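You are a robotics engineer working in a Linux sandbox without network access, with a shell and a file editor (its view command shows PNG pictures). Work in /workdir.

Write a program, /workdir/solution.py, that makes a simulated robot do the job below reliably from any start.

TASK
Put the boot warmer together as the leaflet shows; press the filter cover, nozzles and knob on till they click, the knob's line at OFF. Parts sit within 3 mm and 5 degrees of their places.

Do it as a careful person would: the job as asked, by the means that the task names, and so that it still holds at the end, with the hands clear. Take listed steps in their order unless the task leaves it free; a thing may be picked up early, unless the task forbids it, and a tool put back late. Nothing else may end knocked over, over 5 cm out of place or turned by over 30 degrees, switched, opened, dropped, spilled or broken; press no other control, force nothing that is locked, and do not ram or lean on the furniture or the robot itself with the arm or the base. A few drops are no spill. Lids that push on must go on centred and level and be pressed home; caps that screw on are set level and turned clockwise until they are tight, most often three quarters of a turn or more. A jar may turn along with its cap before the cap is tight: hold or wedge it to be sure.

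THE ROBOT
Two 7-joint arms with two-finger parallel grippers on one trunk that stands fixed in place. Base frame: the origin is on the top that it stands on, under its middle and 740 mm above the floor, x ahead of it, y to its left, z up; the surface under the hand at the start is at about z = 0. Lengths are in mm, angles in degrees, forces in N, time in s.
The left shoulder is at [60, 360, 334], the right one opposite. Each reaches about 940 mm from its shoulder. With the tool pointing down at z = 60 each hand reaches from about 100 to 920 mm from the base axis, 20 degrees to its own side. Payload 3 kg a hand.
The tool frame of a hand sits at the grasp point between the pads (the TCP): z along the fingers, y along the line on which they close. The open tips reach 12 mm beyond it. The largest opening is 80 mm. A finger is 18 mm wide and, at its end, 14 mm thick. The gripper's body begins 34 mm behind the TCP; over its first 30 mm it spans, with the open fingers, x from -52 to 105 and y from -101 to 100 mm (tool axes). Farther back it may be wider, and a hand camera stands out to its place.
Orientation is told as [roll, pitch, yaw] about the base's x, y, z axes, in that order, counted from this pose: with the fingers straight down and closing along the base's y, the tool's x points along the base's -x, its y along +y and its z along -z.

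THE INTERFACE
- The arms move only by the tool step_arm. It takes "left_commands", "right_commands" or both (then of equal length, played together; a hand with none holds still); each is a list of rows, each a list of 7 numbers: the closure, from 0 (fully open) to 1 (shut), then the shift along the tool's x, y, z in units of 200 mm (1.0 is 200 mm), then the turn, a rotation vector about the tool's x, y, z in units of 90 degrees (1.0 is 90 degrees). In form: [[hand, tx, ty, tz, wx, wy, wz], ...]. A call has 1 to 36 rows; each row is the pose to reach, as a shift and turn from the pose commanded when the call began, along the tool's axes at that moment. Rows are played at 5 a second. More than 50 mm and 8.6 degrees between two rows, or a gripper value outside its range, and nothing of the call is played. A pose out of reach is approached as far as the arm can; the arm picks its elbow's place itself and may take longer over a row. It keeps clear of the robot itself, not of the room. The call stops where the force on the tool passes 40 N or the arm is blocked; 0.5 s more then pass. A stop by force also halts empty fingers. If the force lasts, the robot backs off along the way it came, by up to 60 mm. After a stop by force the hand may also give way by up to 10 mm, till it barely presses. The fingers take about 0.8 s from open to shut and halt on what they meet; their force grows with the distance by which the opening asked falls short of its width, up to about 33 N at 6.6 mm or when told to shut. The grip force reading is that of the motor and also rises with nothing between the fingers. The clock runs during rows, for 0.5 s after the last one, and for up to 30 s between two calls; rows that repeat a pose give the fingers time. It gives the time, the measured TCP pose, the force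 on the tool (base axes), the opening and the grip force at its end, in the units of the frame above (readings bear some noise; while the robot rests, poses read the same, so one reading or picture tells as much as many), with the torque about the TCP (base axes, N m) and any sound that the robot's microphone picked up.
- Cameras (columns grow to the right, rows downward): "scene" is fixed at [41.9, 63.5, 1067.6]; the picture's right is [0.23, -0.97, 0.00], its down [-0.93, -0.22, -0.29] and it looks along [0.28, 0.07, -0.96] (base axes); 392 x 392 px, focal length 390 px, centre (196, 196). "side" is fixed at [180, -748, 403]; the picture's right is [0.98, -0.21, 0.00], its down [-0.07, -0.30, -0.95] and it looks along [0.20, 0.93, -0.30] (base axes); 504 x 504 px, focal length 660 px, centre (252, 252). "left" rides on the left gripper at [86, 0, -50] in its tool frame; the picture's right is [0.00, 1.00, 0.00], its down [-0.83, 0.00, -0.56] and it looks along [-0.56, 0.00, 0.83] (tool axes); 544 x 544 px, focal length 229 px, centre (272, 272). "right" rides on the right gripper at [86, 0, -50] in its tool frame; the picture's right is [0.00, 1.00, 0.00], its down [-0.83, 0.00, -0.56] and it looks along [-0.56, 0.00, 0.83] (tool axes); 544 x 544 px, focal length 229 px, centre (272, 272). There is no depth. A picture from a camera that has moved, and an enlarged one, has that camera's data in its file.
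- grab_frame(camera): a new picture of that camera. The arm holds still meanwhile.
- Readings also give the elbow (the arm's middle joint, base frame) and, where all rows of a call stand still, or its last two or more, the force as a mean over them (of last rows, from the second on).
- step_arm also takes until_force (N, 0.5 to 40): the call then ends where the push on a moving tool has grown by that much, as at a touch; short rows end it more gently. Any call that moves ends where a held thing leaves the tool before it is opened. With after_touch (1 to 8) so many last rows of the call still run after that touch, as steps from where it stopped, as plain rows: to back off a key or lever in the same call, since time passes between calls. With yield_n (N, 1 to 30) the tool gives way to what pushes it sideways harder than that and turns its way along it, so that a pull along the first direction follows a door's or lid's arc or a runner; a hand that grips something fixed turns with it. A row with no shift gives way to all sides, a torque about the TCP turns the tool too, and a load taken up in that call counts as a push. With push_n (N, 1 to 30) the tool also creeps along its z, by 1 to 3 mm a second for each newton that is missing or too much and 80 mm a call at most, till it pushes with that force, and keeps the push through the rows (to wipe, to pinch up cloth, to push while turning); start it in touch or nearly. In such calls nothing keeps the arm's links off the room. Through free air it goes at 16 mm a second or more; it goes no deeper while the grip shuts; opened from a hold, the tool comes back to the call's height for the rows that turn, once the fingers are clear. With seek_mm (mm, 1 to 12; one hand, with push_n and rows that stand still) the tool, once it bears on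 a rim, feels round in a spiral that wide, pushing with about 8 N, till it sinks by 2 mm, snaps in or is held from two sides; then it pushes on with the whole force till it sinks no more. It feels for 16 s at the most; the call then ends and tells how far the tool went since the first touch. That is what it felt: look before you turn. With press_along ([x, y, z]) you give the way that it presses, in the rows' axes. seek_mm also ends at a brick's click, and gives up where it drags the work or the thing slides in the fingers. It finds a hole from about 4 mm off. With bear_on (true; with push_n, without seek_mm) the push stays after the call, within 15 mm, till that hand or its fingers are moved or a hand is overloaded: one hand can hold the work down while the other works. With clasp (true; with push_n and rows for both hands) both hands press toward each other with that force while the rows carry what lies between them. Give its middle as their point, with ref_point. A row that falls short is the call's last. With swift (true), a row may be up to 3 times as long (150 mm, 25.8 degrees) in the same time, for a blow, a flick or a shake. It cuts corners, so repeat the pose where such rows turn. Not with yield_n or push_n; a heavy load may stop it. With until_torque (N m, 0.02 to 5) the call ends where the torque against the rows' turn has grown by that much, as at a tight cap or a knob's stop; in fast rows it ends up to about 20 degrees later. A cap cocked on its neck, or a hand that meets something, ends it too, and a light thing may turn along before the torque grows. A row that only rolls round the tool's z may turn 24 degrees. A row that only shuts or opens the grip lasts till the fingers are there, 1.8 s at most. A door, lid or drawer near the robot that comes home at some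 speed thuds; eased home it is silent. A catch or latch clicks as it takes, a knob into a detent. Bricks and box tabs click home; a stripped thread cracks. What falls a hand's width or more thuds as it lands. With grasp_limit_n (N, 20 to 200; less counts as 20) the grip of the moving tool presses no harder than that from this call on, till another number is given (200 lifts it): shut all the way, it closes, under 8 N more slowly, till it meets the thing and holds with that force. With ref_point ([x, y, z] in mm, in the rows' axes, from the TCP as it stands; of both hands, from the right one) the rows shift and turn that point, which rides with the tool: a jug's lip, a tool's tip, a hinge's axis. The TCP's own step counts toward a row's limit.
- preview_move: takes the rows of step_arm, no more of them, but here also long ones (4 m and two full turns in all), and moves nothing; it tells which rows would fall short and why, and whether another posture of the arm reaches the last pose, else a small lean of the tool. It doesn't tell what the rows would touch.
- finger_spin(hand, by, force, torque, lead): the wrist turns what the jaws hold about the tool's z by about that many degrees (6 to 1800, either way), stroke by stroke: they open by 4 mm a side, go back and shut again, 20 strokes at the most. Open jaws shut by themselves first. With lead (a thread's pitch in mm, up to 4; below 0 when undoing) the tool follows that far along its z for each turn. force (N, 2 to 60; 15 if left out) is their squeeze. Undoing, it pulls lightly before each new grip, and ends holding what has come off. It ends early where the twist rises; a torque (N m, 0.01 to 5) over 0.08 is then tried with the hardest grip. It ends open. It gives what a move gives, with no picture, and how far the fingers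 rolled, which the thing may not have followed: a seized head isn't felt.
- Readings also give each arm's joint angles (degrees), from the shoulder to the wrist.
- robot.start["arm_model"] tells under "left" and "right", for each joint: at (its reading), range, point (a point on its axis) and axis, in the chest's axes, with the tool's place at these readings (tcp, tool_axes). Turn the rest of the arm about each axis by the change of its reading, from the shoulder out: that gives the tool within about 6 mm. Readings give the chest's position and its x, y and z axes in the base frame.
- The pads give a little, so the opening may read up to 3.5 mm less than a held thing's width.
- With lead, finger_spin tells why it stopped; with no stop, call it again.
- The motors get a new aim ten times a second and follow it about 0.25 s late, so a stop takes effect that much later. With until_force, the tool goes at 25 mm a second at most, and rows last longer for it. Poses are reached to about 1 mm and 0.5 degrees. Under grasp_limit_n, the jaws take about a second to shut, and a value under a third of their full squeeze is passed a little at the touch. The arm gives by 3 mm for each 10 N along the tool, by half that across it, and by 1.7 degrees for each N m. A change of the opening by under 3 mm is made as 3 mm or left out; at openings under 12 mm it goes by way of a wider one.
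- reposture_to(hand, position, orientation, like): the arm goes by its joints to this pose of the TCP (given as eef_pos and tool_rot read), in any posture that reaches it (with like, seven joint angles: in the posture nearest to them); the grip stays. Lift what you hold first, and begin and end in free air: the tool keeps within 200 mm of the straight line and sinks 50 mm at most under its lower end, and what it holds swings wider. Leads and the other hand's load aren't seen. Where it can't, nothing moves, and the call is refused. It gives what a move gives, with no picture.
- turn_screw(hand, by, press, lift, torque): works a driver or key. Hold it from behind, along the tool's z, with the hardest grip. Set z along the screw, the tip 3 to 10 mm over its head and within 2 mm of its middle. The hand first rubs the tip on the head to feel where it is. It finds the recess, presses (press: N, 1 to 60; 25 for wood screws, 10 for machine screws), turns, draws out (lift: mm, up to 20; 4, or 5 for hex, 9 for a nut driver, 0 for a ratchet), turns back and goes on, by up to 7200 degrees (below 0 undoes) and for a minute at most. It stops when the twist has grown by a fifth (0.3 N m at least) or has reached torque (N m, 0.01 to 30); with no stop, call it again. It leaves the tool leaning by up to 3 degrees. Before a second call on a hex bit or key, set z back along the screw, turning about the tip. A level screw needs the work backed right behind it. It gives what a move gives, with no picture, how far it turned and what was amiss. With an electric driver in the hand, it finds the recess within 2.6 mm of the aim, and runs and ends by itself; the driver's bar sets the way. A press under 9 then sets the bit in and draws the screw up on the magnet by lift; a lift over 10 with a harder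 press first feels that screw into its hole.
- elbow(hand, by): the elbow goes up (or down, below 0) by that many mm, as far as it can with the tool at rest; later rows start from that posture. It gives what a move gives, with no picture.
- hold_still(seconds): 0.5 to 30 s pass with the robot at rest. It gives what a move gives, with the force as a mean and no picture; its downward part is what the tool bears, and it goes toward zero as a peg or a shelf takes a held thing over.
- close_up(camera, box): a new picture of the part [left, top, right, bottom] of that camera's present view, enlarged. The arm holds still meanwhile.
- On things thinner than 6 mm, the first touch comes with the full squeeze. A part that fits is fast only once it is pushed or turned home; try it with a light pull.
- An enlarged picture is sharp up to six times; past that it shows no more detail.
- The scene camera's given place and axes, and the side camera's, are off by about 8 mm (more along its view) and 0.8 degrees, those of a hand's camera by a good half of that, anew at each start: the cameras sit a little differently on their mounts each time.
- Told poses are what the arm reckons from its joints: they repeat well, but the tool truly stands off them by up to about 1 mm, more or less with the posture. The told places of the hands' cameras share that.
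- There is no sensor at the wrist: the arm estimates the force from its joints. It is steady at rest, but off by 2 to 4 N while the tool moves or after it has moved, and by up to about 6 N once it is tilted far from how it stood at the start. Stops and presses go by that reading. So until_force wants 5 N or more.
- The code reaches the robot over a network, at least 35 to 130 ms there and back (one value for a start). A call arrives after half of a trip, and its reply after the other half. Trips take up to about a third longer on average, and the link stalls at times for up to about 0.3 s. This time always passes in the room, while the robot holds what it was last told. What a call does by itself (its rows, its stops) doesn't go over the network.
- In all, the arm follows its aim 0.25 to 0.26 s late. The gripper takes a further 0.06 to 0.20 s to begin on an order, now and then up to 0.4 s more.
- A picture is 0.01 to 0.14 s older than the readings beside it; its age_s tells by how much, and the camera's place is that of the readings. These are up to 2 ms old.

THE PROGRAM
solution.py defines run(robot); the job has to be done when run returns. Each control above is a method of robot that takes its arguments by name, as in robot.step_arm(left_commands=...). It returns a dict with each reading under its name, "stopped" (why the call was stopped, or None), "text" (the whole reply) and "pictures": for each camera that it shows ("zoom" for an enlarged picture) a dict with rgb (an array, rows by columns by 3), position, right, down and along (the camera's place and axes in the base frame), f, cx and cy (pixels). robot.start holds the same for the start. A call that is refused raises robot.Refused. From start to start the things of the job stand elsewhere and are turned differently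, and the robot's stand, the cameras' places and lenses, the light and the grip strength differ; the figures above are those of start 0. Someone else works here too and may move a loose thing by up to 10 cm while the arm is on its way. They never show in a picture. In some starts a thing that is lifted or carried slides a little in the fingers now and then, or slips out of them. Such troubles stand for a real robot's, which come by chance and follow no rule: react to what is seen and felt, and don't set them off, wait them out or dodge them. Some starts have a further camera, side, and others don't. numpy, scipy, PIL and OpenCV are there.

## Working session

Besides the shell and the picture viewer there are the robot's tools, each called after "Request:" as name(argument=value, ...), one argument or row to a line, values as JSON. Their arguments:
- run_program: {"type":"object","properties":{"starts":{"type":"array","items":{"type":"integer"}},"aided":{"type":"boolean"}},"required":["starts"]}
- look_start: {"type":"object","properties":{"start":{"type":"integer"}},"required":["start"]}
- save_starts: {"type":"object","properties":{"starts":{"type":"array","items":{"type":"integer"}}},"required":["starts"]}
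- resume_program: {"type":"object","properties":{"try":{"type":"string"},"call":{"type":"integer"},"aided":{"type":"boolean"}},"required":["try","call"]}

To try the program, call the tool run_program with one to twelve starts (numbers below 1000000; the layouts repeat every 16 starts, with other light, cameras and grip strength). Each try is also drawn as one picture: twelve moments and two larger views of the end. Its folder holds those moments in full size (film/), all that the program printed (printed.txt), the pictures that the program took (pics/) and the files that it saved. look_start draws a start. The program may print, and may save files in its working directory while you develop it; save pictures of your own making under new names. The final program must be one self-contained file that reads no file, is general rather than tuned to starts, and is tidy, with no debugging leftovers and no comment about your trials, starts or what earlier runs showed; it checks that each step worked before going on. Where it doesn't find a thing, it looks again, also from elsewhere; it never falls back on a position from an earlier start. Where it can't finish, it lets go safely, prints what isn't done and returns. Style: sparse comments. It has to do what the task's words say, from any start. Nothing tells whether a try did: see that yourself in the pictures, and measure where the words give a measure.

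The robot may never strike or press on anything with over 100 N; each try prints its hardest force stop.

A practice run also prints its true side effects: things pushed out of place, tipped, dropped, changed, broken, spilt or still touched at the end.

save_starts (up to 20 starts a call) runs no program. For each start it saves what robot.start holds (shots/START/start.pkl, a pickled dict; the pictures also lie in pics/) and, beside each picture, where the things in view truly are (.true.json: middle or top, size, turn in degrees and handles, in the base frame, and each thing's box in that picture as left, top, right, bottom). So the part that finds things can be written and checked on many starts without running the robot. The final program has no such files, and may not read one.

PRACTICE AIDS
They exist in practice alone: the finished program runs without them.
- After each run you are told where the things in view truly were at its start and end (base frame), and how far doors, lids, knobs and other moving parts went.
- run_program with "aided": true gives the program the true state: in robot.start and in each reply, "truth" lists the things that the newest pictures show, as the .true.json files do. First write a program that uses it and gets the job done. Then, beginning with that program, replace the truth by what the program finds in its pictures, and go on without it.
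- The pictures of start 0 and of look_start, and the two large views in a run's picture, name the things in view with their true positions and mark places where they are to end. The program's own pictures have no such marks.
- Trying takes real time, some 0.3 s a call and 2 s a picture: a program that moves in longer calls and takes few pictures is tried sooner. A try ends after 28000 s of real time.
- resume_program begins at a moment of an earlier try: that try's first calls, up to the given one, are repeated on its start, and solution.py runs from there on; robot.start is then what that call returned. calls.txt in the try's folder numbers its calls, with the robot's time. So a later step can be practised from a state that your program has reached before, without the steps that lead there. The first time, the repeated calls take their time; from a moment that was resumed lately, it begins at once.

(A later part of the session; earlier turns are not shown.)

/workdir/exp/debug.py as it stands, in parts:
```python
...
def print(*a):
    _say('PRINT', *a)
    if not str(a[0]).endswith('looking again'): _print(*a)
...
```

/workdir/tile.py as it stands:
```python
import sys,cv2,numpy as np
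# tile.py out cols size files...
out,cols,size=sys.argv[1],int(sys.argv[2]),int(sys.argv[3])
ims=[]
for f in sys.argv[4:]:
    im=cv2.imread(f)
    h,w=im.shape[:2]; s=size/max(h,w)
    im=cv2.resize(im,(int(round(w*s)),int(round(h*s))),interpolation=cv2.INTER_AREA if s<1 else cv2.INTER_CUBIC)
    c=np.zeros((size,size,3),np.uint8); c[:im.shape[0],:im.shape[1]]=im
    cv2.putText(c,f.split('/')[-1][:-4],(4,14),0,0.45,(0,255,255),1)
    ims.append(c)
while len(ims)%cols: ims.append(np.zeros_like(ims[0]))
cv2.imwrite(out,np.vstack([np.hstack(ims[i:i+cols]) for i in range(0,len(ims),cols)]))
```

```bash
cd /workdir && cat src/f_robot.py exp/debug.py build.sh tr.sh show.sh ed.py rp.py t_plan.py t_held4.py
```

```text
# ---------------------------------------------------------------- the robot's controls

class Trouble(Exception):
    """A step did not go as planned."""


class Refusal(Trouble):
    """The robot would not make a move."""


class Arms:
    def __init__(self, robot):
        self.robot, self.reading = robot, dict(robot.start)
        self.plan = Planner(robot.start)
        self.closure = dict.fromkeys(HANDS, 0.0)
        pictures = robot.start["pictures"]
        self.cameras = {hand: Camera(np.linalg.inv(self.tool(hand)) @ told_pose(pictures[hand])) for hand in HANDS}
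        self.cameras["scene"] = Camera()
        self.full = {hand: pictures[hand] for hand in HANDS}
        self.held = self.holder = self.grip = None      # the part in a hand, that hand, and its pose in the tool's frame
        self.clicked = False

    def call(self, control, **arguments):
        try:
            reply = getattr(self.robot, control)(**arguments)
        except self.robot.Refused as refusal:
            raise Refusal(f"{control} was refused: {refusal}") from None
        self.reading.update(reply)
        self.clicked |= "snap" in str(reply.get("heard"))
        for hand in HANDS:
            self.plan.q[hand] = np.array(self.reading[hand + "_joint angles"], float)
        if self.held and (self.gap(self.holder) < 10 or "left the tool" in str(reply.get("stopped"))):
            lost, self.held = self.held, None
            lost.T = shifted(lost.T, -lost.T[2, 3] * Z)
            raise Trouble(f"the {lost.kind.name} has slipped out of the hand")
        if self.held:
            self.held.T = self.tool(self.holder) @ self.grip
        return reply

    def hold(self, hand, part):
        """Notes that the part, as it now stands, goes with the hand."""
        self.held, self.holder, self.grip = part, hand, np.linalg.inv(self.tool(hand)) @ part.T

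    def tool(self, hand):
        R = Rotation.from_euler("xyz", self.reading[hand + "_tool_rot"], degrees=True).as_matrix()
        return pose(self.reading[hand + "_eef_pos"], R @ TOOL_DOWN)

    def gap(self, hand):
        return self.reading[hand + "_finger_gap"]

    def rows(self, hand, goal, stride=30.0, rest=0):
        T = self.tool(hand)
        shift = (goal[:3, 3] - T[:3, 3]) @ T[:3, :3]
        spin = Rotation.from_matrix(T[:3, :3].T @ goal[:3, :3]).as_rotvec(degrees=True)
        count = int(np.clip(np.ceil(max(np.linalg.norm(shift) / stride, np.linalg.norm(spin) / 6)), 1, 36 - rest))
        parts = np.minimum(np.arange(1, count + rest + 1) / count, 1)
        return {hand + "_commands": [[self.closure[hand], *map(float, np.r_[shift / 200, spin / 90] * k)] for k in parts]}

    def glide(self, hand, goal, stride=30.0, rest=0, **options):
        """Moves the tool along a straight line."""
        return self.call("step_arm", **self.rows(hand, goal, stride, rest), **options)

    def go(self, hand, goal, stride=30.0, rest=2, **options):
        """A glide that has to arrive."""
        reply = self.glide(hand, goal, stride, rest, **options)
        distance, angle = gap_between(self.tool(hand), goal)
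        if reply["stopped"] or distance > 4 or angle > 3:
            raise Trouble(f"the {hand} hand did not arrive: {reply['stopped'] or 'it fell short'}")

    def jaws(self, hand, gap, **options):
        self.closure[hand] = float(np.clip(1 - gap / 80, 0, 1))
        return self.glide(hand, self.tool(hand), rest=2, **options)

    def bear_down(self, hand, force, **options):
        """Pushes straight down with the force."""
        T = self.tool(hand)
        self.glide(hand, T, rest=8, push_n=force, press_along=(-Z @ T[:3, :3]).tolist(), **options)

    def swing(self, hand, q):
        """Moves the arm by its joints to a posture near by; False if it ends in another."""
        T = self.plan.chains[hand].forward(q)
        orientation = Rotation.from_matrix(T[:3, :3] @ TOOL_DOWN).as_euler("xyz", degrees=True)
        reply = self.call("reposture_to", hand=hand, position=T[:3, 3].tolist(), orientation=orientation.tolist(),
                          like=q.tolist())
        if reply["stopped"]:
            raise Trouble(f"the {hand} arm was stopped on its way: {reply['stopped']}")
        return not self.astray(hand, q)

    def astray(self, hand, q):
        chain = self.plan.chains[hand]
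        return np.linalg.norm((chain.spheres(self.plan.q[hand]) - chain.spheres(q))[chain.link > 2], axis=1).max() > 25

    def travel(self, hand, goal):
        """Takes the arm through free air to the posture."""
        now = self.plan.q
        for stride in (35, 30, 22, 15):
            route = self.plan.route(hand, now[hand], goal, now[other_hand(hand)], self.gap(hand), self.held, self.grip)
            if route is None:
                break
            stops = [q for a, b in zip([now[hand], *route], route)
                     for q in np.linspace(a, b, 2 + int(abs(a - b).max() / stride))[1:]]
            with contextlib.suppress(Refusal):
                if all(self.swing(hand, q) for q in stops):
                    return
        raise Trouble(f"no clear way for the {hand} arm")

    def park(self, hand):
        if self.astray(hand, PARKED[hand]):
            self.travel(hand, PARKED[hand])

    def screens(self, hand):
        own = [solid.at(self.tool(hand)) for solid in fingers(self.gap(hand)) + PALM[:2]] if hand in HANDS else []
        balls = [(ball, radius) for h, chain in self.plan.chains.items()
                 for ball, radius, link in zip(chain.spheres(self.plan.q[h]), chain.radii, chain.link)
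                 if h != hand or link < 6]
        return own, np.array([(*ball, radius) for ball, radius in balls])

    def picture(self, hand, points=None, margin=6.0):
        """A picture of the hand's camera; with points, an enlarged one of the part that shows them."""
        camera, screens = self.cameras[hand], self.screens(hand)
        if points is None:
            return View(self.call("grab_frame", camera=hand)["pictures"][hand], camera, *screens).balance()
        whole = View(self.full[hand], camera, *screens)
        whole.told = self.tool(hand) @ camera.mount
        pixels = np.clip(whole.project(points), 0, whole.size)
        low, high = pixels.min(0), pixels.max(0)
        half = np.clip((high - low).max() / 2 + margin, whole.size.min() / 12, whole.size.min() / 2)
        middle = np.clip((low + high) / 2, half, whole.size - half)
        box = np.r_[middle - half, middle + half].tolist()
        return View(self.call("close_up", camera=hand, box=box)["pictures"]["zoom"], camera, *screens)

    def aim(self, hand, eye, target, spins):
        """Brings the hand's camera to the eye point or near it, facing the target; False if it can't."""
        mount, shoulder = self.cameras[hand].mount, self.plan.chains[hand].shoulder
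        gaze = mount[:3, :3] @ turn(X, 15) @ Z
        own = unit(Y - gaze * gaze[1])
        inward = unit((shoulder - eye) * (1, 1, 0)) * np.sign(np.linalg.norm((shoulder - eye)[:2]) - 400)
        poses, handicaps = [], []
        for shift, (rank, spin) in itertools.product((0, 60, 130, 200), enumerate(spins)):
            at = eye + shift * inward
            ahead, across = unit(target - at), turn(Z, spin) @ Y
            across = unit(across - ahead * (across @ ahead))
            R = np.array([across, np.cross(ahead, across), ahead]).T @ np.array([own, np.cross(gaze, own), gaze])
            poses.append(pose(at - R @ mount[:3, 3], R))
            handicaps.append(shift / 15 + 0.4 * rank)
        q = self.plan.reach(hand, np.array(poses), handicaps)
        if q is not None:
            self.park(other_hand(hand))
            self.travel(hand, q)
            self.call("hold_still", seconds=0.5)
        return q is not None




# ---- development logging
import time as _time, pickle as _pickle
np.set_printoptions(precision=1, suppress=True, linewidth=260)
_LOG = open('debug.txt', 'w', buffering=1)
def _say(*a): print(*a, file=_LOG)
_N = [0]; _ARMS = []
_print = print
def _say(*a): _print(*a, file=_LOG)
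def print(*a):
    _say('PRINT', *a)
    if not str(a[0]).endswith('looking again'): _print(*a)
_call = Arms.call
def _logged(self, control, **k):
    if not _ARMS: _ARMS.append(self)
    _N[0] += 1
    try: r = _call(self, control, **k)
    except Trouble as e: _say(f'#{_N[0]}', e); raise
    h = k.get('hand') or ('left' if 'left_commands' in k else 'right')
    opts = {a: b for a, b in k.items() if not a.endswith('commands') and a not in ('position', 'orientation', 'like', 'hand', 'box', 'press_along')}
    if control == 'step_arm' or r.get('stopped') or r.get('heard'):
        _say(f"  #{_N[0]} t{r['clock']} {control[:4]} {h[0]}", opts or '', self.tool(h)[:3, 3], 'F', np.array(r[h + '_ft_force']), 'gap', self.gap(h), r[h + '_gripper_force'],
             'touch' if 'as much as was asked' in str(r.get('stopped')) else ('STOP ' + str(r['stopped'])[:110]) if r.get('stopped') else '', ('HEARD ' + str(r['heard'])) if r.get('heard') else '', r.get(f'the {h} tool went since the first touch', ''))
    return r
Arms.call = _logged
def _overlay(view, things, name):
    im = np.ascontiguousarray(np.clip(255 * (view.rgb / 255) ** 0.75, 0, 255).astype(np.uint8))
    for th in things:
        pts = base_rims()[1] if th.kind is BASE else outline(view, th.kind.pieces, th.T, 70)[0]
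        for u in view.project(place(th.T, pts)):
            if abs(u).max() < 3000: cv2.circle(im, tuple(((u - .5) * 16).astype(int).tolist()), 14, (255, 255, 0), -1, cv2.LINE_AA, 4)
    cv2.imwrite(f'v{_N[0]:03d}_{name}.jpg', im[..., ::-1])
def _plain(x):
    if isinstance(x, View): return dict(view=cv2.imencode('.jpg', np.uint8(x.rgb), [1, 97, cv2.IMWRITE_JPEG_SAMPLING_FACTOR, 0x111111])[1], told=x.told, f=x.f, centre=x.centre, error=x.camera.error, wood=x.camera.wood, hand=[_plain(s) for s in x.hand], arms=x.arms)
    if isinstance(x, Solid): return dict(solid=(x.low, x.high, x.round, x.T))
    if isinstance(x, Thing): return dict(thing=x.kind.name, T=x.T, fitted=x.fitted)
    if isinstance(x, (list, tuple)): return [_plain(y) for y in x]
    return x
def _wrap_fit(name):
    f = globals()[name]
    def g(thing, *a, **k):
        views = [x for x in a if isinstance(x, View)] or next(x for x in a if isinstance(x, list))
        if len(views) > 2: return f(thing, *a, **k)
        rec = (name, _plain(thing), [_plain([y for y in x if y is not thing] if isinstance(x, list) else x) for x in a], k)
        T0 = thing.T; r = f(thing, *a, **k)
        rv = Rotation.from_matrix(thing.T[:3, :3] @ T0[:3, :3].T).as_rotvec(degrees=True)
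        _say(f'    @{_N[0]} {name} {thing.kind.name} ->', thing.T[:3, 3], 'by', thing.T[:3, 3] - T0[:3, 3], rv, np.round(np.array(r, float), 2).tolist() if r is not None else '')
        tag = f'{name}_{thing.kind.name.split()[-1][:4]}'
        _overlay(views[0], [thing], tag)
        _pickle.dump(rec, open(f'v{_N[0]:03d}_{tag}.pkl', 'wb'))
        return r
    globals()[name] = g
for _n in ('settle', 'settle_base', 'settle_held', 'knob_line', 'ring_end_down'): _wrap_fit(_n)
_next = Planner.next_transfer
def _next_logged(self, step, seat, *a, **k):
    _pickle.dump((_plain(self.things), _plain(self.unseen), self.bare_table, self.q, self.home, self.shunned, step.kind.name, seat), open(f'p{_N[0]:03d}.pkl', 'wb'))
    t0 = _time.process_time(); t = _next(self, step, seat, *a, **k)
    _say(f'== #{_N[0]}', step.kind.name, *((t.part.kind.name, t.part.middle, 'FIT' if t.goal is seat else f'ASIDE {t.goal[:3, 3]}', t.pick.hand, 'tilt', t.pick.grasp.tilt, 'z', round(t.pick.grasp.T[2, 3]), 'cost', round(t.cost)) if t else ['NONE']), round(_time.process_time() - t0), 's')
    return t
Planner.next_transfer = _next_logged
_stock = Job.take_stock
def _stock_logged(self, views, *a, **k):
    _pickle.dump((_plain(views), _plain([self.plan.base] + self.fitted())), open(f'stock{_N[0]:03d}.pkl', 'wb'))
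    r = _stock(self, views, *a, **k)
    _say(f'STOCK #{_N[0]}', ' '.join(f"{t.kind.name[:4] if t.kind in TUBES else t.kind.name.split()[-1][:4]}{'' if t.upright else '~'}({','.join(map(str, t.middle.round().astype(int)))})" for t in self.plan.things if not t.fitted))
    return r
Job.take_stock = _stock_logged
_confirm = Job.confirm
def _confirm_logged(self, part, merit):
    n = _N[0]; r = _confirm(self, part, merit)
    if _N[0] > n: _say('  confirm', part.kind.name, part.middle, round(merit, 2), r)
    return r
Job.confirm = _confirm_logged
_stays = Job.look_at_seat
def _stays_logged(self, part, seat, hand):
    global adjust
    f = adjust
    def g(thing, *b, **k):
        T0 = thing.T; r = f(thing, *b, **k); _say('    stays', thing.kind.name, thing.T[:3, 3] - seat[:3, 3], np.round(r, 2).tolist(), 'in hand', round((T0 - seat)[2, 3], 1)); return r
    adjust = g
    try: return _stays(self, part, seat, hand)
    finally:
        adjust = f
        if part.kind is KNOB: _say('    LINE', round(gap_between(part.T, seat)[1], 1))
Job.look_at_seat = _stays_logged
_init = Trouble.__init__
def _trouble(self, *a): _say(f'TROUBLE #{_N[0]}', *a); _init(self, *a)
Trouble.__init__ = _trouble
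#!/bin/bash
# build.sh [extra.py] : concatenates the sources (and an experiment) into solution.py
cd /workdir; cat src/*.py "$@" > solution.py; python3 -m py_compile solution.py
#!/bin/bash
# tr.sh RUN : troubles of a run
grep -H "TROUBLE\|STOP" runs/$1_*/debug.txt | grep -v "sank and bears\|left the tool" | sed "s/runs.$1_start//; s/.debug.txt//" | cut -c1-150; grep -h LINE runs/$1_*/debug.txt | tr -d '\n' | sed 's/ *LINE//g'; echo
#!/bin/bash
# show.sh RUN_startN pattern before after [width]
awk -v p="$2" -v b=$3 -v a=$4 '{L[NR]=$0} index($0,p)&&!f{f=NR} END{for(i=f-b;i<=f+a;i++)print L[i]}' runs/$1/debug.txt | sed 's/  */ /g' | cut -c1-${5:-160}; echo
def sub(p,old,new):
    s=open(p).read(); assert s.count(old)==1,(p,s.count(old),old[:60]); open(p,'w').write(s.replace(old,new))
def between(p,a,b,new):
    s=open(p).read(); i=s.index(a); j=s.index(b,i); open(p,'w').write(s[:i]+new+s[j:])
A,B,C,P,V,R,G,D=[f'/workdir/src/{n}.py' for n in 'a_geometry b_arm c_things d_plan e_vision f_robot g_task'.split()]+['/workdir/exp/debug.py']
from dev import *
import pickle
def un(x):
    if isinstance(x,dict) and 'view' in x:
        cam=Camera(); cam.error=x['error']; cam.wood=x['wood']; T=x['told']
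        return View(dict(rgb=cv2.imdecode(x['view'],1),position=T[:3,3],right=T[:3,0],down=T[:3,1],along=T[:3,2],f=x['f'],cx=x['centre'][0],cy=x['centre'][1]),cam,un(x['hand']),x['arms'])
    if isinstance(x,dict) and 'solid' in x: return Solid(*x['solid'])
    if isinstance(x,dict) and 'thing' in x:
        t=Thing(NAMES.get(x['thing'],COLLAR),x['T']); t.fitted=x['fitted']; return t
    if isinstance(x,(list,tuple)): return [un(y) for y in x]
    return x
def loadp(f): return un(pickle.load(open(f,'rb')))
def planner(f):
    things,unseen,bare,q,home,shunned,kind,seat=loadp(f)
    P=Planner(pickle.load(open('/workdir/shots/0/start.pkl','rb'))); P.things,P.unseen,P.bare_table,P.q,P.home=things,unseen,bare,q,home
    P.base=[t for t in things if t.kind is BASE][0]
    step=[s for s in leaflet_steps() if s.kind.name==kind and np.linalg.norm((P.base.T@s.seat-seat)[:3,3])<5][0]
    return P,step,seat
def overlay(view,things,name):
    im=np.ascontiguousarray(np.clip(255*(view.rgb/255)**0.75,0,255).astype(np.uint8))
    for th in things:
        pts=outline(view,th.kind.pieces,th.T,70)[0]
        if th.kind is BASE: pts=np.vstack([pts,base_rims()[1]])
        for u in view.project(place(th.T,pts)):
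            if abs(u).max()<3000: cv2.circle(im,tuple(((u-.5)*16).astype(int).tolist()),12,(255,255,0),-1,cv2.LINE_AA,4)
    cv2.imwrite(name,im[...,::-1])
def topview(P,name,extra=()):
    im=np.full((900,800,3),255,np.uint8); c=P.base.T[1,3]
    px=lambda p: np.stack([400-(p[...,1]-c)*0.9,800-p[...,0]*0.9],-1)
    for s,col in [(s,(200,200,200)) for s in P.fixtures if s is not TABLE]+[(s,(0,0,255)) for s in P.unseen]+[(s,(0,120,0)) for t in P.things for s in t.solids]+[(s,(255,0,0)) for s in extra]:
        pts=np.vstack([ring(s.half[0],z,24) for z in (-s.half[2],s.half[2])])@s.R.T+s.centre if s.round else place(s.T,corners(s.low,s.high))
        cv2.polylines(im,[cv2.convexHull(np.int32(px(pts)))],True,col,1); cv2.putText(im,str(int(pts[:,2].max())),tuple(np.int32(px(s.centre)).tolist()),0,.35,col)
    for p in px(P.bare_table): cv2.circle(im,tuple(np.int32(p).tolist()),1,(150,200,255),-1)
    cv2.imwrite(name,im)
from dev import *
def setup(s):
    P=Planner(load(s)); P.things=true_things(s); P.q=dict(PARKED); P.unseen=[]
    base=[t for t in P.things if t.kind is BASE][0]; by=base.T[1,3]; P.base=base; P.home=base.T
    if not [t for t in P.things if t.kind is LEAFLET and abs(t.T[1,3]-by)<200]: P.things.append(Thing(LEAFLET,pose((522,by,0),turn(Z,-90))))
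    if not [t for t in P.things if t.kind is BOARD]: P.things.append(Thing(BOARD,pose((378,by+265,0))))
    edge=[t for t in P.things if t.kind is BOARD][0].T[1,3]+130
    g=np.array([(x,y,0.) for x in range(100,640,20) for y in np.arange(by-400,edge-45,20)]); P.bare_table=g
    return P,base
if __name__=='__main__':
  for s in map(int,sys.argv[1:]):
    P,base=setup(s); line=f'== {s}: '; t0=time.time()
    for st in leaflet_steps():
      for n in range(8):
        goal=base.T@st.seat
        r=P.next_transfer(st,goal)
        if not r:
            part=P.loose(st.kind)[0]; line+=f"{st.kind.name} FAIL{part.middle} | "; part.T=goal; part.fitted=True; break
        pick,put,part=r.pick,r.put,r.part; h=pick.hand; P.q[other_hand(h)]=PARKED[other_hand(h)]
        a=P.route(h,P.q[h],pick.q_above,PARKED[other_hand(h)],pick.grasp.gap); P.q[h]=pick.q_above
        if part.kind is COLLAR:
            d=r.goal[:3,3]-part.T[:3,3]; b0=base.T; base.T=dragged(base.T,part.T[:3,3],d)
            for t in P.things:
                if t.fitted: t.T=base.T@np.linalg.inv(b0)@t.T
            line+=f'SLIDE {d[:2]} {np.round(gap_between(base.T,P.home))} {h[0]} c{r.cost:.0f} {bool(a)} | '; continue
        b=P.route(h,P.q[h],put.q_above,PARKED[other_hand(h)],pick.grasp.width,part,np.linalg.inv(pick.grasp.T)); P.q[h]=put.q_above
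        fin=r.goal is goal
        line+=f"{part.kind.name.split()[-1][:4]}{'' if fin else ' ASIDE'+str(part.T[:2,3].round())+str(r.goal[:2,3].round())} {h[0]}{pick.grasp.tilt}{'F' if abs(pick.q[4])>110 else ''} c{r.cost:.0f}{'' if a and b else ' NOROUTE'+str((bool(a),bool(b)))} | "
        part.T=r.goal
        if fin: part.fitted=True; break
    print(line,round(time.time()-t0),flush=True)
from rp import *
import glob,collections
rnd=np.random.default_rng(int(sys.argv[1])); S=collections.defaultdict(list)
for f in sorted(glob.glob(f'runs/033_start*/v*settle_held_*.pkl'))[int(sys.argv[1])::2]:
    name,part,(tool,gap,view,things),k=loadp(f); T0=part.T
    s=settle_held(part,tool,gap,view,things); ref=part.T
    if gap_between(ref,T0)[0]>2.5 or s<0.55: print(f[9:],round(s,2),(ref-T0)[:3,3],round(gap_between(ref,T0)[1],1))
    if rnd.random()<0.4:
        d=rnd.uniform(3,22 if part.kind in TUBES else 10); part.T=shifted(ref,d*Z); s=settle_held(part,tool,gap,view,things)
        S[part.kind.name].append(gap_between(part.T,ref)[0])
for k,v in S.items(): print(k,len(v),np.sort(v)[-5:])
```

```bash
cd /workdir && grep -n "==\|TROUBLE\|STOCK\|PRINT" runs/034_start39/debug.txt | cut -c1-260; ls runs/034_start39 | head -30; ls runs | tail -20
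```

```text
10:STOCK #67 base(357,115,43) leaf(597,125,132) boar(377,380,8) nozz(351,-188,21) nozz(151,-147,21) nozz(277,-91,21) nozz(465,-98,21) filt(205,148,12) cart(480,205,21) cart(251,421,21) knob(68,57,10) long(481,47,80) long~(325,379,32) cove(143,12,14) shor(154,2
11:== #67 air filter air filter [205.5 148.3  12. ] FIT right tilt 0 z 28 cost 9 5 s
39:== #98 filter cover filter cover [142.8  12.5  14. ] FIT left tilt 0 z 21 cost 6 2 s
65:== #128 charcoal cartridge charcoal cartridge [480.4 205.3  21. ] FIT right tilt 15 z 35 cost 17 4 s
91:== #159 charcoal cartridge charcoal cartridge [250.5 421.4  21. ] FIT left tilt 45 z 42 cost 21 3 s
104:TROUBLE #178 the charcoal cartridge has slipped out of the hand
106:PRINT the charcoal cartridge has slipped out of the hand; looking again
113:STOCK #240 base(357,115,43) leaf(597,125,132) boar(377,380,8) nozz(151,-147,21) nozz(351,-188,21) nozz(277,-92,21) nozz(465,-98,21) cart(286,454,21) knob(67,57,10) long(481,47,80) long~(325,373,32) shor(502,449,50) shor(154,254,50)
114:== #240 charcoal cartridge charcoal cartridge [286.  454.4  21. ] FIT left tilt 30 z 43 cost 15 3 s
140:== #267 timer knob timer knob [67.  56.9 10. ] ASIDE [140. 100.   0.] left tilt 37.5 z 22 cost 20 5 s
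160:== #285 timer knob timer knob [140.  100.2  10. ] FIT right tilt 0 z 17 cost 7 3 s
198:== #324 long tube long tube [480.6  47.1  80. ] FIT right tilt 0 z 144 cost 1 2 s
222:== #350 long tube long tube [324.5 372.8  32. ] FIT left tilt 90 z 141 cost 24 0 s
246:TROUBLE #388 the long tube does not sit in its place
247:PRINT the long tube does not sit in its place; looking again
259:STOCK #473 base(357,115,43) leaf(597,125,132) boar(378,380,8) nozz(151,-147,21) nozz(351,-188,21) nozz(465,-99,21) nozz(277,-92,21) shor(502,448,50) shor(154,254,50)
260:TROUBLE #473 no long tube can be found and reached
261:PRINT no long tube can be found and reached; looking again
271:STOCK #555 base(357,115,43) leaf(597,125,132) boar(378,380,8) nozz(151,-147,21) nozz(351,-188,21) nozz(465,-98,21) nozz(277,-92,21) shor(502,449,50) shor(154,254,50)
272:TROUBLE #555 no long tube can be found and reached
273:PRINT no long tube can be found and reached; looking again
285:STOCK #642 base(357,115,43) leaf(597,125,132) boar(378,380,8) nozz(151,-147,21) nozz(351,-188,21) nozz(465,-98,21) nozz(277,-92,21) shor(502,449,50) shor(154,254,50)
286:TROUBLE #642 no long tube can be found and reached
287:PRINT no long tube can be found and reached; looking again
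297:STOCK #726 base(357,115,43) leaf(597,125,132) boar(378,380,8) nozz(151,-147,21) nozz(351,-188,21) nozz(464,-98,21) nozz(277,-92,21) shor(502,448,50) shor(154,254,50)
298:TROUBLE #726 no long tube can be found and reached
299:PRINT no long tube can be found and reached; looking again
311:STOCK #827 base(357,115,43) leaf(597,125,132) boar(378,380,8) nozz(151,-147,21) nozz(351,-188,21) nozz(465,-98,21) nozz(277,-91,21) shor(502,449,50) shor(154,254,50)
312:TROUBLE #827 no long tube can be found and reached
313:PRINT stopped: no long tube can be found and reached
314:PRINT not fitted: long tube, short tube, short tube, nozzle, nozzle, nozzle, nozzle
calls.txt
debug.txt
film
film.png
p067.pkl
p098.pkl
p128.pkl
p159.pkl
p240.pkl
p267.pkl
p285.pkl
p324.pkl
p350.pkl
pics
printed.txt
solution.py
stock053.pkl
stock226.pkl
stock438.pkl
stock521.pkl
stock605.pkl
stock692.pkl
stock776.pkl
v008_settle_base.jpg
v008_settle_base.pkl
v063_knob_line_knob.jpg
v063_knob_line_knob.pkl
v063_settle_knob.jpg
v063_settle_knob.pkl
v067_ring_end_down_tube.jpg
029_start7
030_start3
031_start26
032_start26
033_start25
033_start26
033_start27
033_start28
033_start29
033_start3
033_start30
033_start4
034_start31
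034_start32
034_start33
034_start34
034_start35
034_start36
034_start38
034_start39
```

```bash
cd /workdir && grep -H "tilt 90\|tilt -\|ASIDE" runs/03[1-4]*/debug.txt | sed 's/runs.//; s/.debug.txt//' | cut -c1-200
```

```text
033_start25:== #78 air filter socket [399.2 359.9  73. ] ASIDE [450.4 346.2  60. ] left tilt 0 z 17 cost 7 5 s
033_start25:== #124 filter cover filter cover [182.6 257.8  14. ] FIT right tilt -15 z 21 cost 14 4 s
033_start25:== #183 charcoal cartridge charcoal cartridge [595.9 626.8  21. ] FIT left tilt -15 z 35 cost 16 2 s
033_start25:== #357 short tube short tube [224.9 540.3  16. ] ASIDE [230. 599.  16.] left tilt 120 z 48 cost 20 56 s
033_start25:== #375 short tube short tube [179.8 600.2  16. ] ASIDE [180. 660.   0.] left tilt -45 z 83 cost 21 6 s
033_start25:== #481 nozzle nozzle [366.3  85.9  21. ] FIT right tilt -15 z 25 cost 7 6 s
033_start26:== #76 air filter short tube [479.  373.8  50. ] ASIDE [580. 660.   0.] left tilt 0 z 84 cost 1 6 s
033_start26:== #95 air filter socket [400.2 360.1  73. ] ASIDE [451.3 346.3  60. ] left tilt 0 z 17 cost 7 5 s
033_start26:== #183 air filter socket [413.4 258.5  73. ] ASIDE [466.4 258.5  60. ] right tilt 0 z 17 cost 6 5 s
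033_start26:== #202 air filter air filter [207.9 335.3  12. ] FIT right tilt -15 z 27 cost 14 3 s
033_start26:== #288 charcoal cartridge long tube [161.6 542.4  80. ] ASIDE [220. 200.   0.] left tilt 45 z 143 cost 10 15 s
033_start26:== #309 charcoal cartridge long tube [124.3 469.9  80. ] ASIDE [600. -60.   0.] left tilt 60 z 142 cost 20 16 s
033_start26:== #332 charcoal cartridge short tube [205.6 617.4  50. ] ASIDE [140. -80.   0.] left tilt 15 z 84 cost 5 12 s
033_start26:== #704 nozzle nozzle [381.9  83.   21. ] FIT right tilt -15 z 25 cost 9 7 s
033_start27:== #62 air filter long tube [484.7 181.3  80. ] ASIDE [ 560. -120.    0.] right tilt 0 z 144 cost 1 6 s
033_start27:== #80 air filter socket [393.9 253.9  73. ] ASIDE [445.1 240.2  60. ] right tilt 0 z 17 cost 5 5 s
033_start27:== #94 air filter air filter [207.3 295.1  12. ] FIT right tilt -15 z 27 cost 12 3 s
033_start27:== #172 charcoal cartridge long tube [328.3 491.8  96. ] ASIDE [140. 140.   0.] left tilt 30 z 144 cost 7 13 s
033_start28:== #114 charcoal cartridge charcoal cartridge [129.3 178.7  21. ] FIT right tilt -15 z 44 cost 16 5 s
033_start28:== #247 long tube long tube [201.9 350.5  80. ] FIT right tilt -15 z 144 cost 8 2 s
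033_start29:== #302 charcoal cartridge socket [399.6 157.7  73. ] ASIDE [443.1 127.3  60. ] left tilt 0 z 17 cost 5 5 s
033_start29:== #317 charcoal cartridge long tube [190.  250.6  80. ] ASIDE [160.  80.   0.] right tilt -15 z 144 cost 5 9 s
033_start29:== #338 charcoal cartridge charcoal cartridge [202.8 344.6  21. ] ASIDE [ 200. -180.    0.] right tilt -30 z 43 cost 23 19 s
033_start29:== #582 short tube short tube [244.2 293.1  16. ] FIT right tilt 90 z 50 cost 33 2 s
033_start3:== #147 charcoal cartridge short tube [342.3 490.2  50. ] ASIDE [600. 440.   0.] left tilt 15 z 84 cost 5 4 s
033_start30:== #230 long tube long tube [232.7 412.1  80. ] FIT right tilt -15 z 144 cost 8 2 s
033_start30:== #304 long tube long tube [232.4 411.   80. ] FIT right tilt -15 z 144 cost 8 2 s
033_start4:== #160 charcoal cartridge long tube [350.8 581.9  80. ] ASIDE [ 140. -120.    0.] left tilt 0 z 144 cost 2 9 s
033_start4:== #463 nozzle nozzle [406.5   4.5  21. ] FIT right tilt -15 z 25 cost 7 2 s
034_start31:== #364 charcoal cartridge charcoal cartridge [568.4 340.1  21. ] FIT left tilt -15 z 35 cost 20 1 s
034_start31:== #463 long tube long tube [216.2 370.5  80. ] FIT right tilt -15 z 144 cost 7 2 s
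034_start33:== #148 charcoal cartridge long tube [271.9 324.4  80. ] ASIDE [140. 120.   0.] right tilt 15 z 144 cost 5 8 s
034_start33:== #216 charcoal cartridge long tube [271.4 323.8  80. ] ASIDE [140. 120.   0.] right tilt 15 z 144 cost 4 5 s
034_start33:== #235 charcoal cartridge short tube [378.2 412.3  66. ] ASIDE [580. 460.   0.] left tilt 15 z 84 cost 4 4 s
034_start33:== #257 charcoal cartridge short tube [204.2 487.2  50. ] ASIDE [ 100. -140.    0.] left tilt 45 z 83 cost 11 9 s
034_start34:== #150 charcoal cartridge long tube [276.  420.4  80. ] ASIDE [140. 160.   0.] right tilt -15 z 144 cost 6 10 s
034_start34:== #236 long tube short tube [182.1 356.1  50. ] ASIDE [180. 520.   0.] left tilt 52.5 z 93 cost 25 13 s
034_start34:== #453 nozzle nozzle [293.   -5.6  21. ] FIT right tilt -15 z 25 cost 8 3 s
034_start35:== #161 charcoal cartridge short tube [341.2 489.4  50. ] ASIDE [580. 460.   0.] left tilt 15 z 84 cost 4 5 s
034_start36:== #158 charcoal cartridge long tube [352.5 582.7  80. ] ASIDE [ 140. -120.    0.] left tilt 0 z 144 cost 2 12 s
034_start36:== #428 nozzle nozzle [324.8   1.   21. ] FIT right tilt -15 z 25 cost 7 7 s
034_start36:== #462 nozzle nozzle [408.    6.5  21. ] FIT right tilt -15 z 25 cost 7 2 s
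034_start39:== #267 timer knob timer knob [67.  56.9 10. ] ASIDE [140. 100.   0.] left tilt 37.5 z 22 cost 20 5 s
034_start39:== #350 long tube long tube [324.5 372.8  32. ] FIT left tilt 90 z 141 cost 24 0 s
```

```bash
cd /workdir && sed -n 222,247p runs/034_start39/debug.txt | sed 's/  */ /g' | cut -c1-200; ls runs/034_start39/v3[5-9]*.jpg; python3 tile.py /tmp/t.png 3 500 $(ls runs/034_start39/v3[5-9]*.jpg | head -9)
```

```text
== #350 long tube long tube [324.5 372.8 32. ] FIT left tilt 90 z 141 cost 24 0 s
 #357 t498.7 step l [117.8 311.7 863.3] F [-0.1 0.7 -0.2] gap 44.5 0.1 
 #363 t507.7 step l [384.8 375.9 90.3] F [ 0.8 0.2 -0.3] gap 44.5 0.0 
 @364 settle_base warmer base -> [357.2 111.9 0. ] by [-0.3 -2.6 0. ] [0. 0. 0.7] [0.61, 36.0]
 @364 settle long tube -> [245. 367.5 32. ] by [ 0.3 -1.3 0. ] [0. 0. 0.1] [0.82, 273.0]
 @364 settle short tube -> [503.3 448.1 0. ] by [ 0.9 -0.7 0. ] [0. 0. 0.] [0.96, 25.0]
 @365 settle long tube -> [244.7 367.9 32. ] by [ 0. -1. 0.] [ 0. 0. -0.1] [0.89, 273.0]
 #366 t509.1 step l [385.5 374.5 79.7] F [-0.6 0.2 0.4] gap 44.5 0.2 
 #367 t511.6 step l {'until_force': 10} [385.2 374.9 34.9] F [-0.7 -0.2 0.2] gap 44.5 0.1 
 #368 t513.2 step l {'grasp_limit_n': 200} [386.1 375. 34.9] F [-1.1 1.5 0.4] gap 30.8 26.1 
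 #369 t514.7 step l [385.2 374.6 90. ] F [-0.8 -0.3 -1.7] gap 31.2 26.0 
 @370 settle_held long tube -> [241.5 367.1 88.2] by [-2.2 -0.5 1.1] [ 0. -0.2 -0. ] 0.56
 #377 t527.7 step l [399.7 158.1 249.8] F [-2.7 3.4 1.2] gap 31.2 26.3 
 @378 settle_held long tube -> [398.2 160.5 107.9] by [-1.3 1.6 2. ] [ 0.5 0.3 -0. ] 0.58
 @379 settle_base warmer base -> [355.5 118.5 0. ] by [-1.9 3.9 0. ] [ 0. 0. -0.9] [0.93, 165.0]
 #380 t530.0 step l [398.6 160.8 237. ] F [-2.8 3.1 2.9] gap 31.2 26.1 
 @382 settle_held long tube -> [397.3 163.3 95.5] by [0. 0.3 0.4] [ 0.2 0.1 -0. ] 0.57
 @382 settle_base warmer base -> [355.6 119.1 0. ] by [0. 0.6 0. ] [ 0. 0. -0.] [0.92, 197.0]
 #383 t532.3 step l [398.7 161.8 231.6] F [-2.7 3.6 2.2] gap 31.2 26.1 
 #384 t535.3 step l {'until_force': 8} [399.5 161. 199.2] F [-2.7 2.2 5.3] gap 31.2 26.5 
 @385 settle_held long tube -> [398.5 164.3 57.8] by [-0.6 0.3 0.1] [0.3 0.2 0. ] 0.64
 #386 t537.4 step l [399.6 161.2 198.7] F [-3. 4. 2.] gap 46.0 0.1 
 #387 t538.8 step l [399.5 161.7 242.2] F [-2.7 3.8 0.2] gap 46.0 0.1 
 stays long tube [ 0. -0.2 -2.3] [0.2, 194.0] in hand -4.2
TROUBLE #388 the long tube does not sit in its place
PRINT the long tube does not sit in its place; looking again
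runs/034_start39/v364_settle_base_base.jpg
runs/034_start39/v364_settle_tube.jpg
runs/034_start39/v365_settle_tube.jpg
runs/034_start39/v370_settle_held_tube.jpg
runs/034_start39/v378_settle_held_tube.jpg
runs/034_start39/v379_settle_base_base.jpg
runs/034_start39/v382_settle_base_base.jpg
runs/034_start39/v382_settle_held_tube.jpg
runs/034_start39/v385_settle_held_tube.jpg
```

View /tmp/t.png

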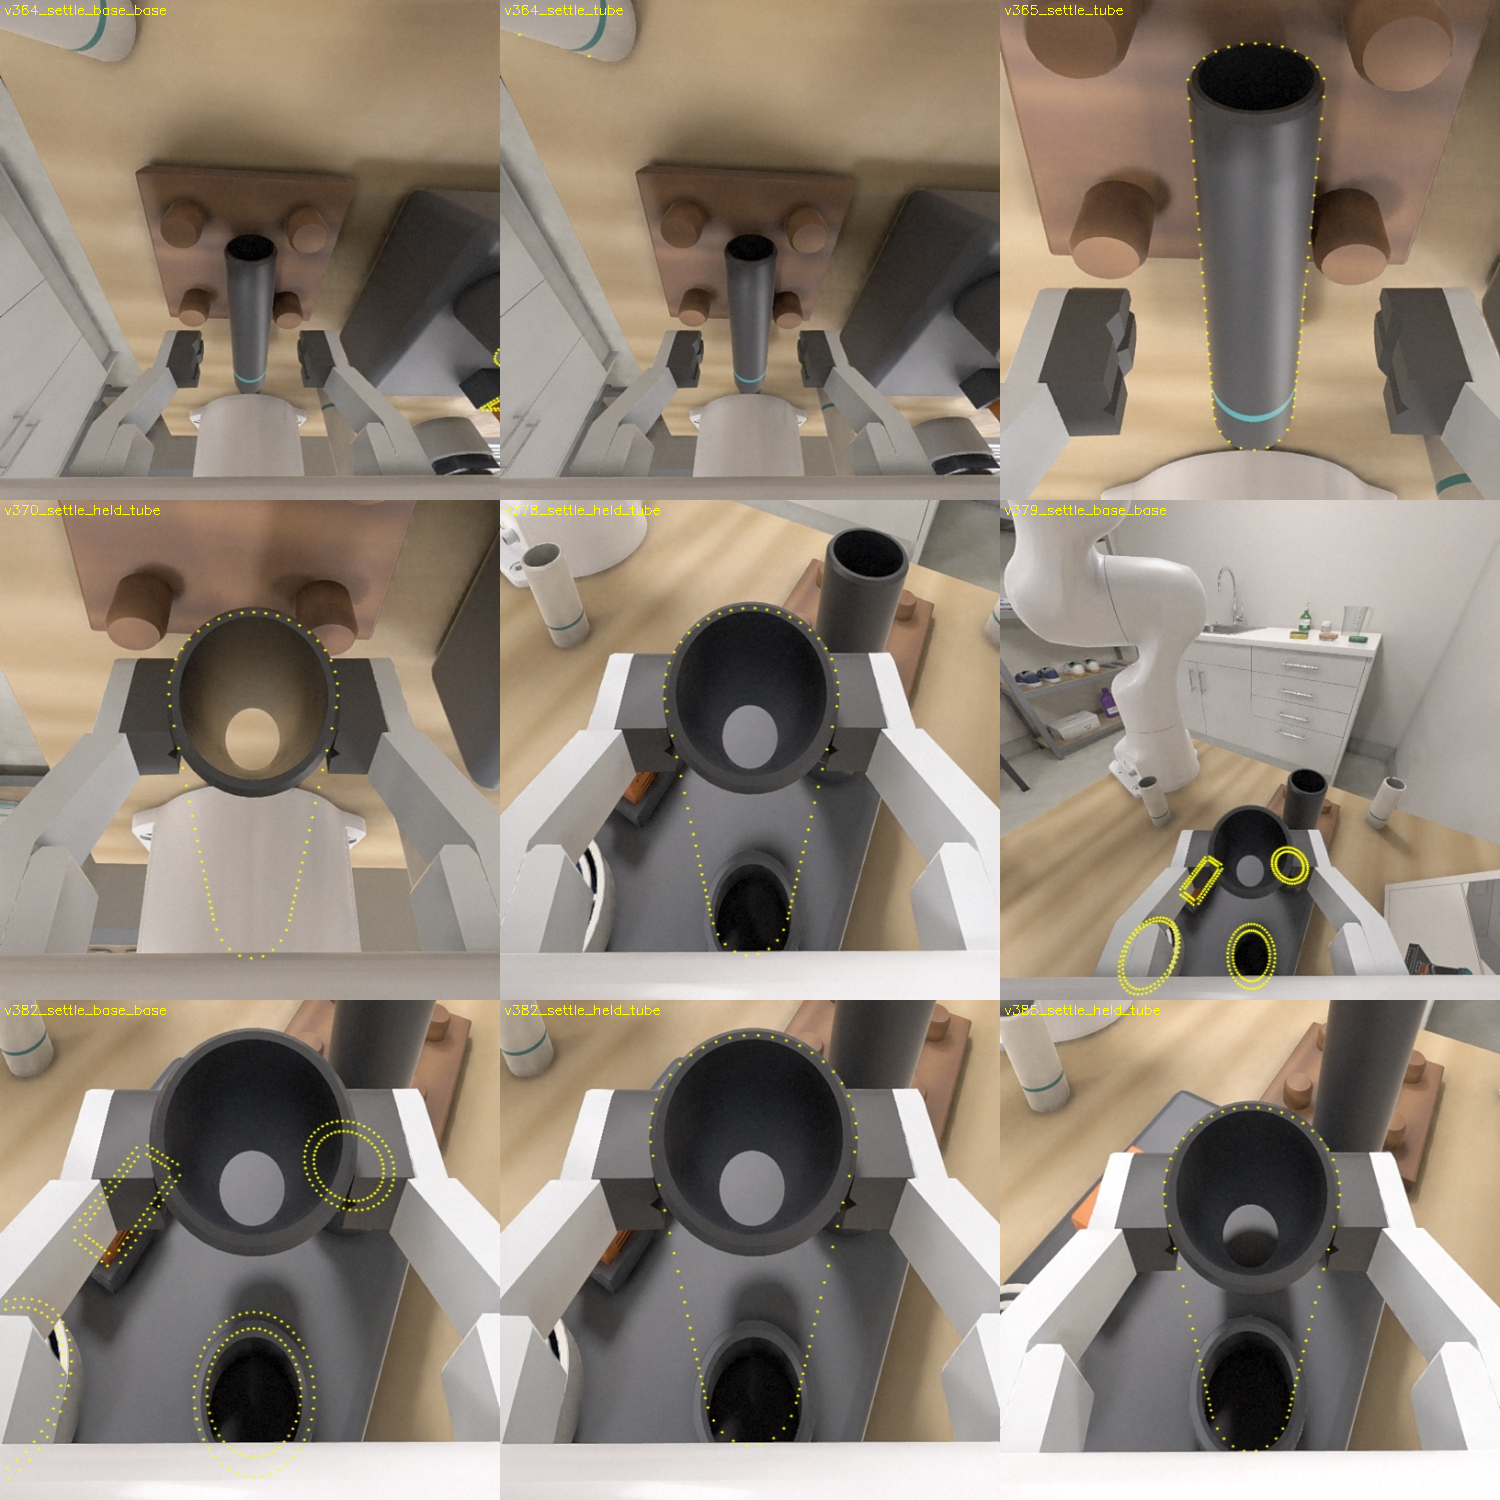

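```bash
cd /workdir && cp -r src /tmp/src_ctx6 && for k in "long tube" "short tube" "nozzle" "timer knob" "charcoal" "filter cover" "air filter"; do echo -n "$k: "; grep -h "settle_held $k" runs/03[34]*/debug.txt | awk '{print $NF}' | sort -n | python3 -c "
import sys,numpy as np
v=np.array([float(x) for x in sys.stdin]); print(len(v), v[:10], np.percentile(v,[10,50,90]))"; done; grep -H "until_force': 8" runs/03[34]*/debug.txt | grep -v touch | sed 's/  */ /g' | cut -c1-170; grep -n "==" runs/029_start7/debug.txt | cut -c1-150 | tail -12
```

```text
long tube: 144 [0.4  0.47 0.48 0.56 0.57 0.58 0.64 0.65 0.68 0.7 ] [0.73 0.84 0.93]
short tube: 130 [0.66 0.68 0.71 0.71 0.72 0.72 0.73 0.74 0.74 0.75] [0.789 0.88  0.93 ]
nozzle: 171 [0.72 0.73 0.76 0.79 0.81 0.82 0.82 0.83 0.84 0.84] [0.86 0.92 0.99]
timer knob: 65 [0.95 0.95 0.96 0.98 1.   1.   1.   1.   1.   1.  ] [1. 1. 1.]
charcoal: 123 [0.85 0.85 0.88 0.9  0.93 0.94 0.94 0.94 0.94 0.95] [0.95 1.   1.  ]
filter cover: 45 [0.81 0.82 0.84 0.87 0.87 0.87 0.87 0.88 0.9  0.92] [0.87 1.   1.  ]
air filter: 64 [0.92 0.92 0.93 0.95 0.98 1.   1.   1.   1.   1.  ] [1. 1. 1.]
runs/033_start26/debug.txt: #583 t884.6 step r {'until_force': 8} [455.8 353. 206.2] F [-0.3 -2.2 7.8] gap 31.4 41.5 
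runs/033_start27/debug.txt: #168 t246.6 step r {'until_force': 8} [368.9 283.1 106.4] F [ 0.3 -1.7 4.6] gap 17.1 37.1 
runs/033_start27/debug.txt: #373 t529.9 step r {'until_force': 8} [441.8 238.7 205.5] F [ 0.2 -1. 3.7] gap 31.3 36.8 
runs/034_start36/debug.txt: #307 t454.9 step l {'until_force': 8} [413. 275.9 205.1] F [ 0.4 -0.9 -0.9] gap 31.1 31.8 
runs/034_start39/debug.txt: #155 t225.6 step r {'until_force': 8} [318.2 187.2 97.2] F [ 0.4 -2.6 7.8] gap 39.5 26.0 
runs/034_start39/debug.txt: #346 t482.1 step r {'until_force': 8} [399.9 249.5 205.9] F [-0.5 -0.7 7.9] gap 31.5 26.1 
runs/034_start39/debug.txt: #384 t535.3 step l {'until_force': 8} [399.5 161. 199.2] F [-2.7 2.2 5.3] gap 31.2 26.5 
114:== #190 timer knob timer knob [68.2 56.6 10. ] ASIDE [140. 100.   0.] left tilt 37.5 z 22 cost 19 6 s
134:== #208 timer knob timer knob [139.9  99.4  10. ] FIT right tilt 0 z 17 cost 8 4 s
162:== #240 long tube long tube [481.7  47.   80. ] ASIDE [ 520. -240.    0.] right tilt 0 z 144 cost 1 4 s
178:== #257 long tube socket [400.7 -18.6  73. ] ASIDE [466.4 -36.2  60. ] right tilt 0 z 17 cost 5 3 s
193:== #270 long tube long tube [ 520.8 -239.3   80. ] FIT right tilt 0 z 144 cost 1 2 s
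215:== #295 long tube long tube [324.9 378.4  32. ] FIT left tilt 90 z 141 cost 24 1 s
239:== #335 short tube short tube [502.9 448.6  50. ] FIT left tilt 0 z 84 cost 4 6 s
261:== #364 short tube short tube [154.4 253.6  50. ] FIT right tilt 45 z 83 cost 15 6 s
284:== #396 nozzle nozzle [ 351.9 -187.8   21. ] FIT left tilt 0 z 26 cost 4 8 s
309:== #426 nozzle nozzle [ 151.8 -147.5   21. ] FIT left tilt 0 z 26 cost 3 6 s
332:== #450 nozzle nozzle [278.6 -91.6  21. ] FIT left tilt 15 z 25 cost 6 6 s
356:== #477 nozzle nozzle [465.6 -98.5  21. ] FIT right tilt 15 z 25 cost 12 3 s
```

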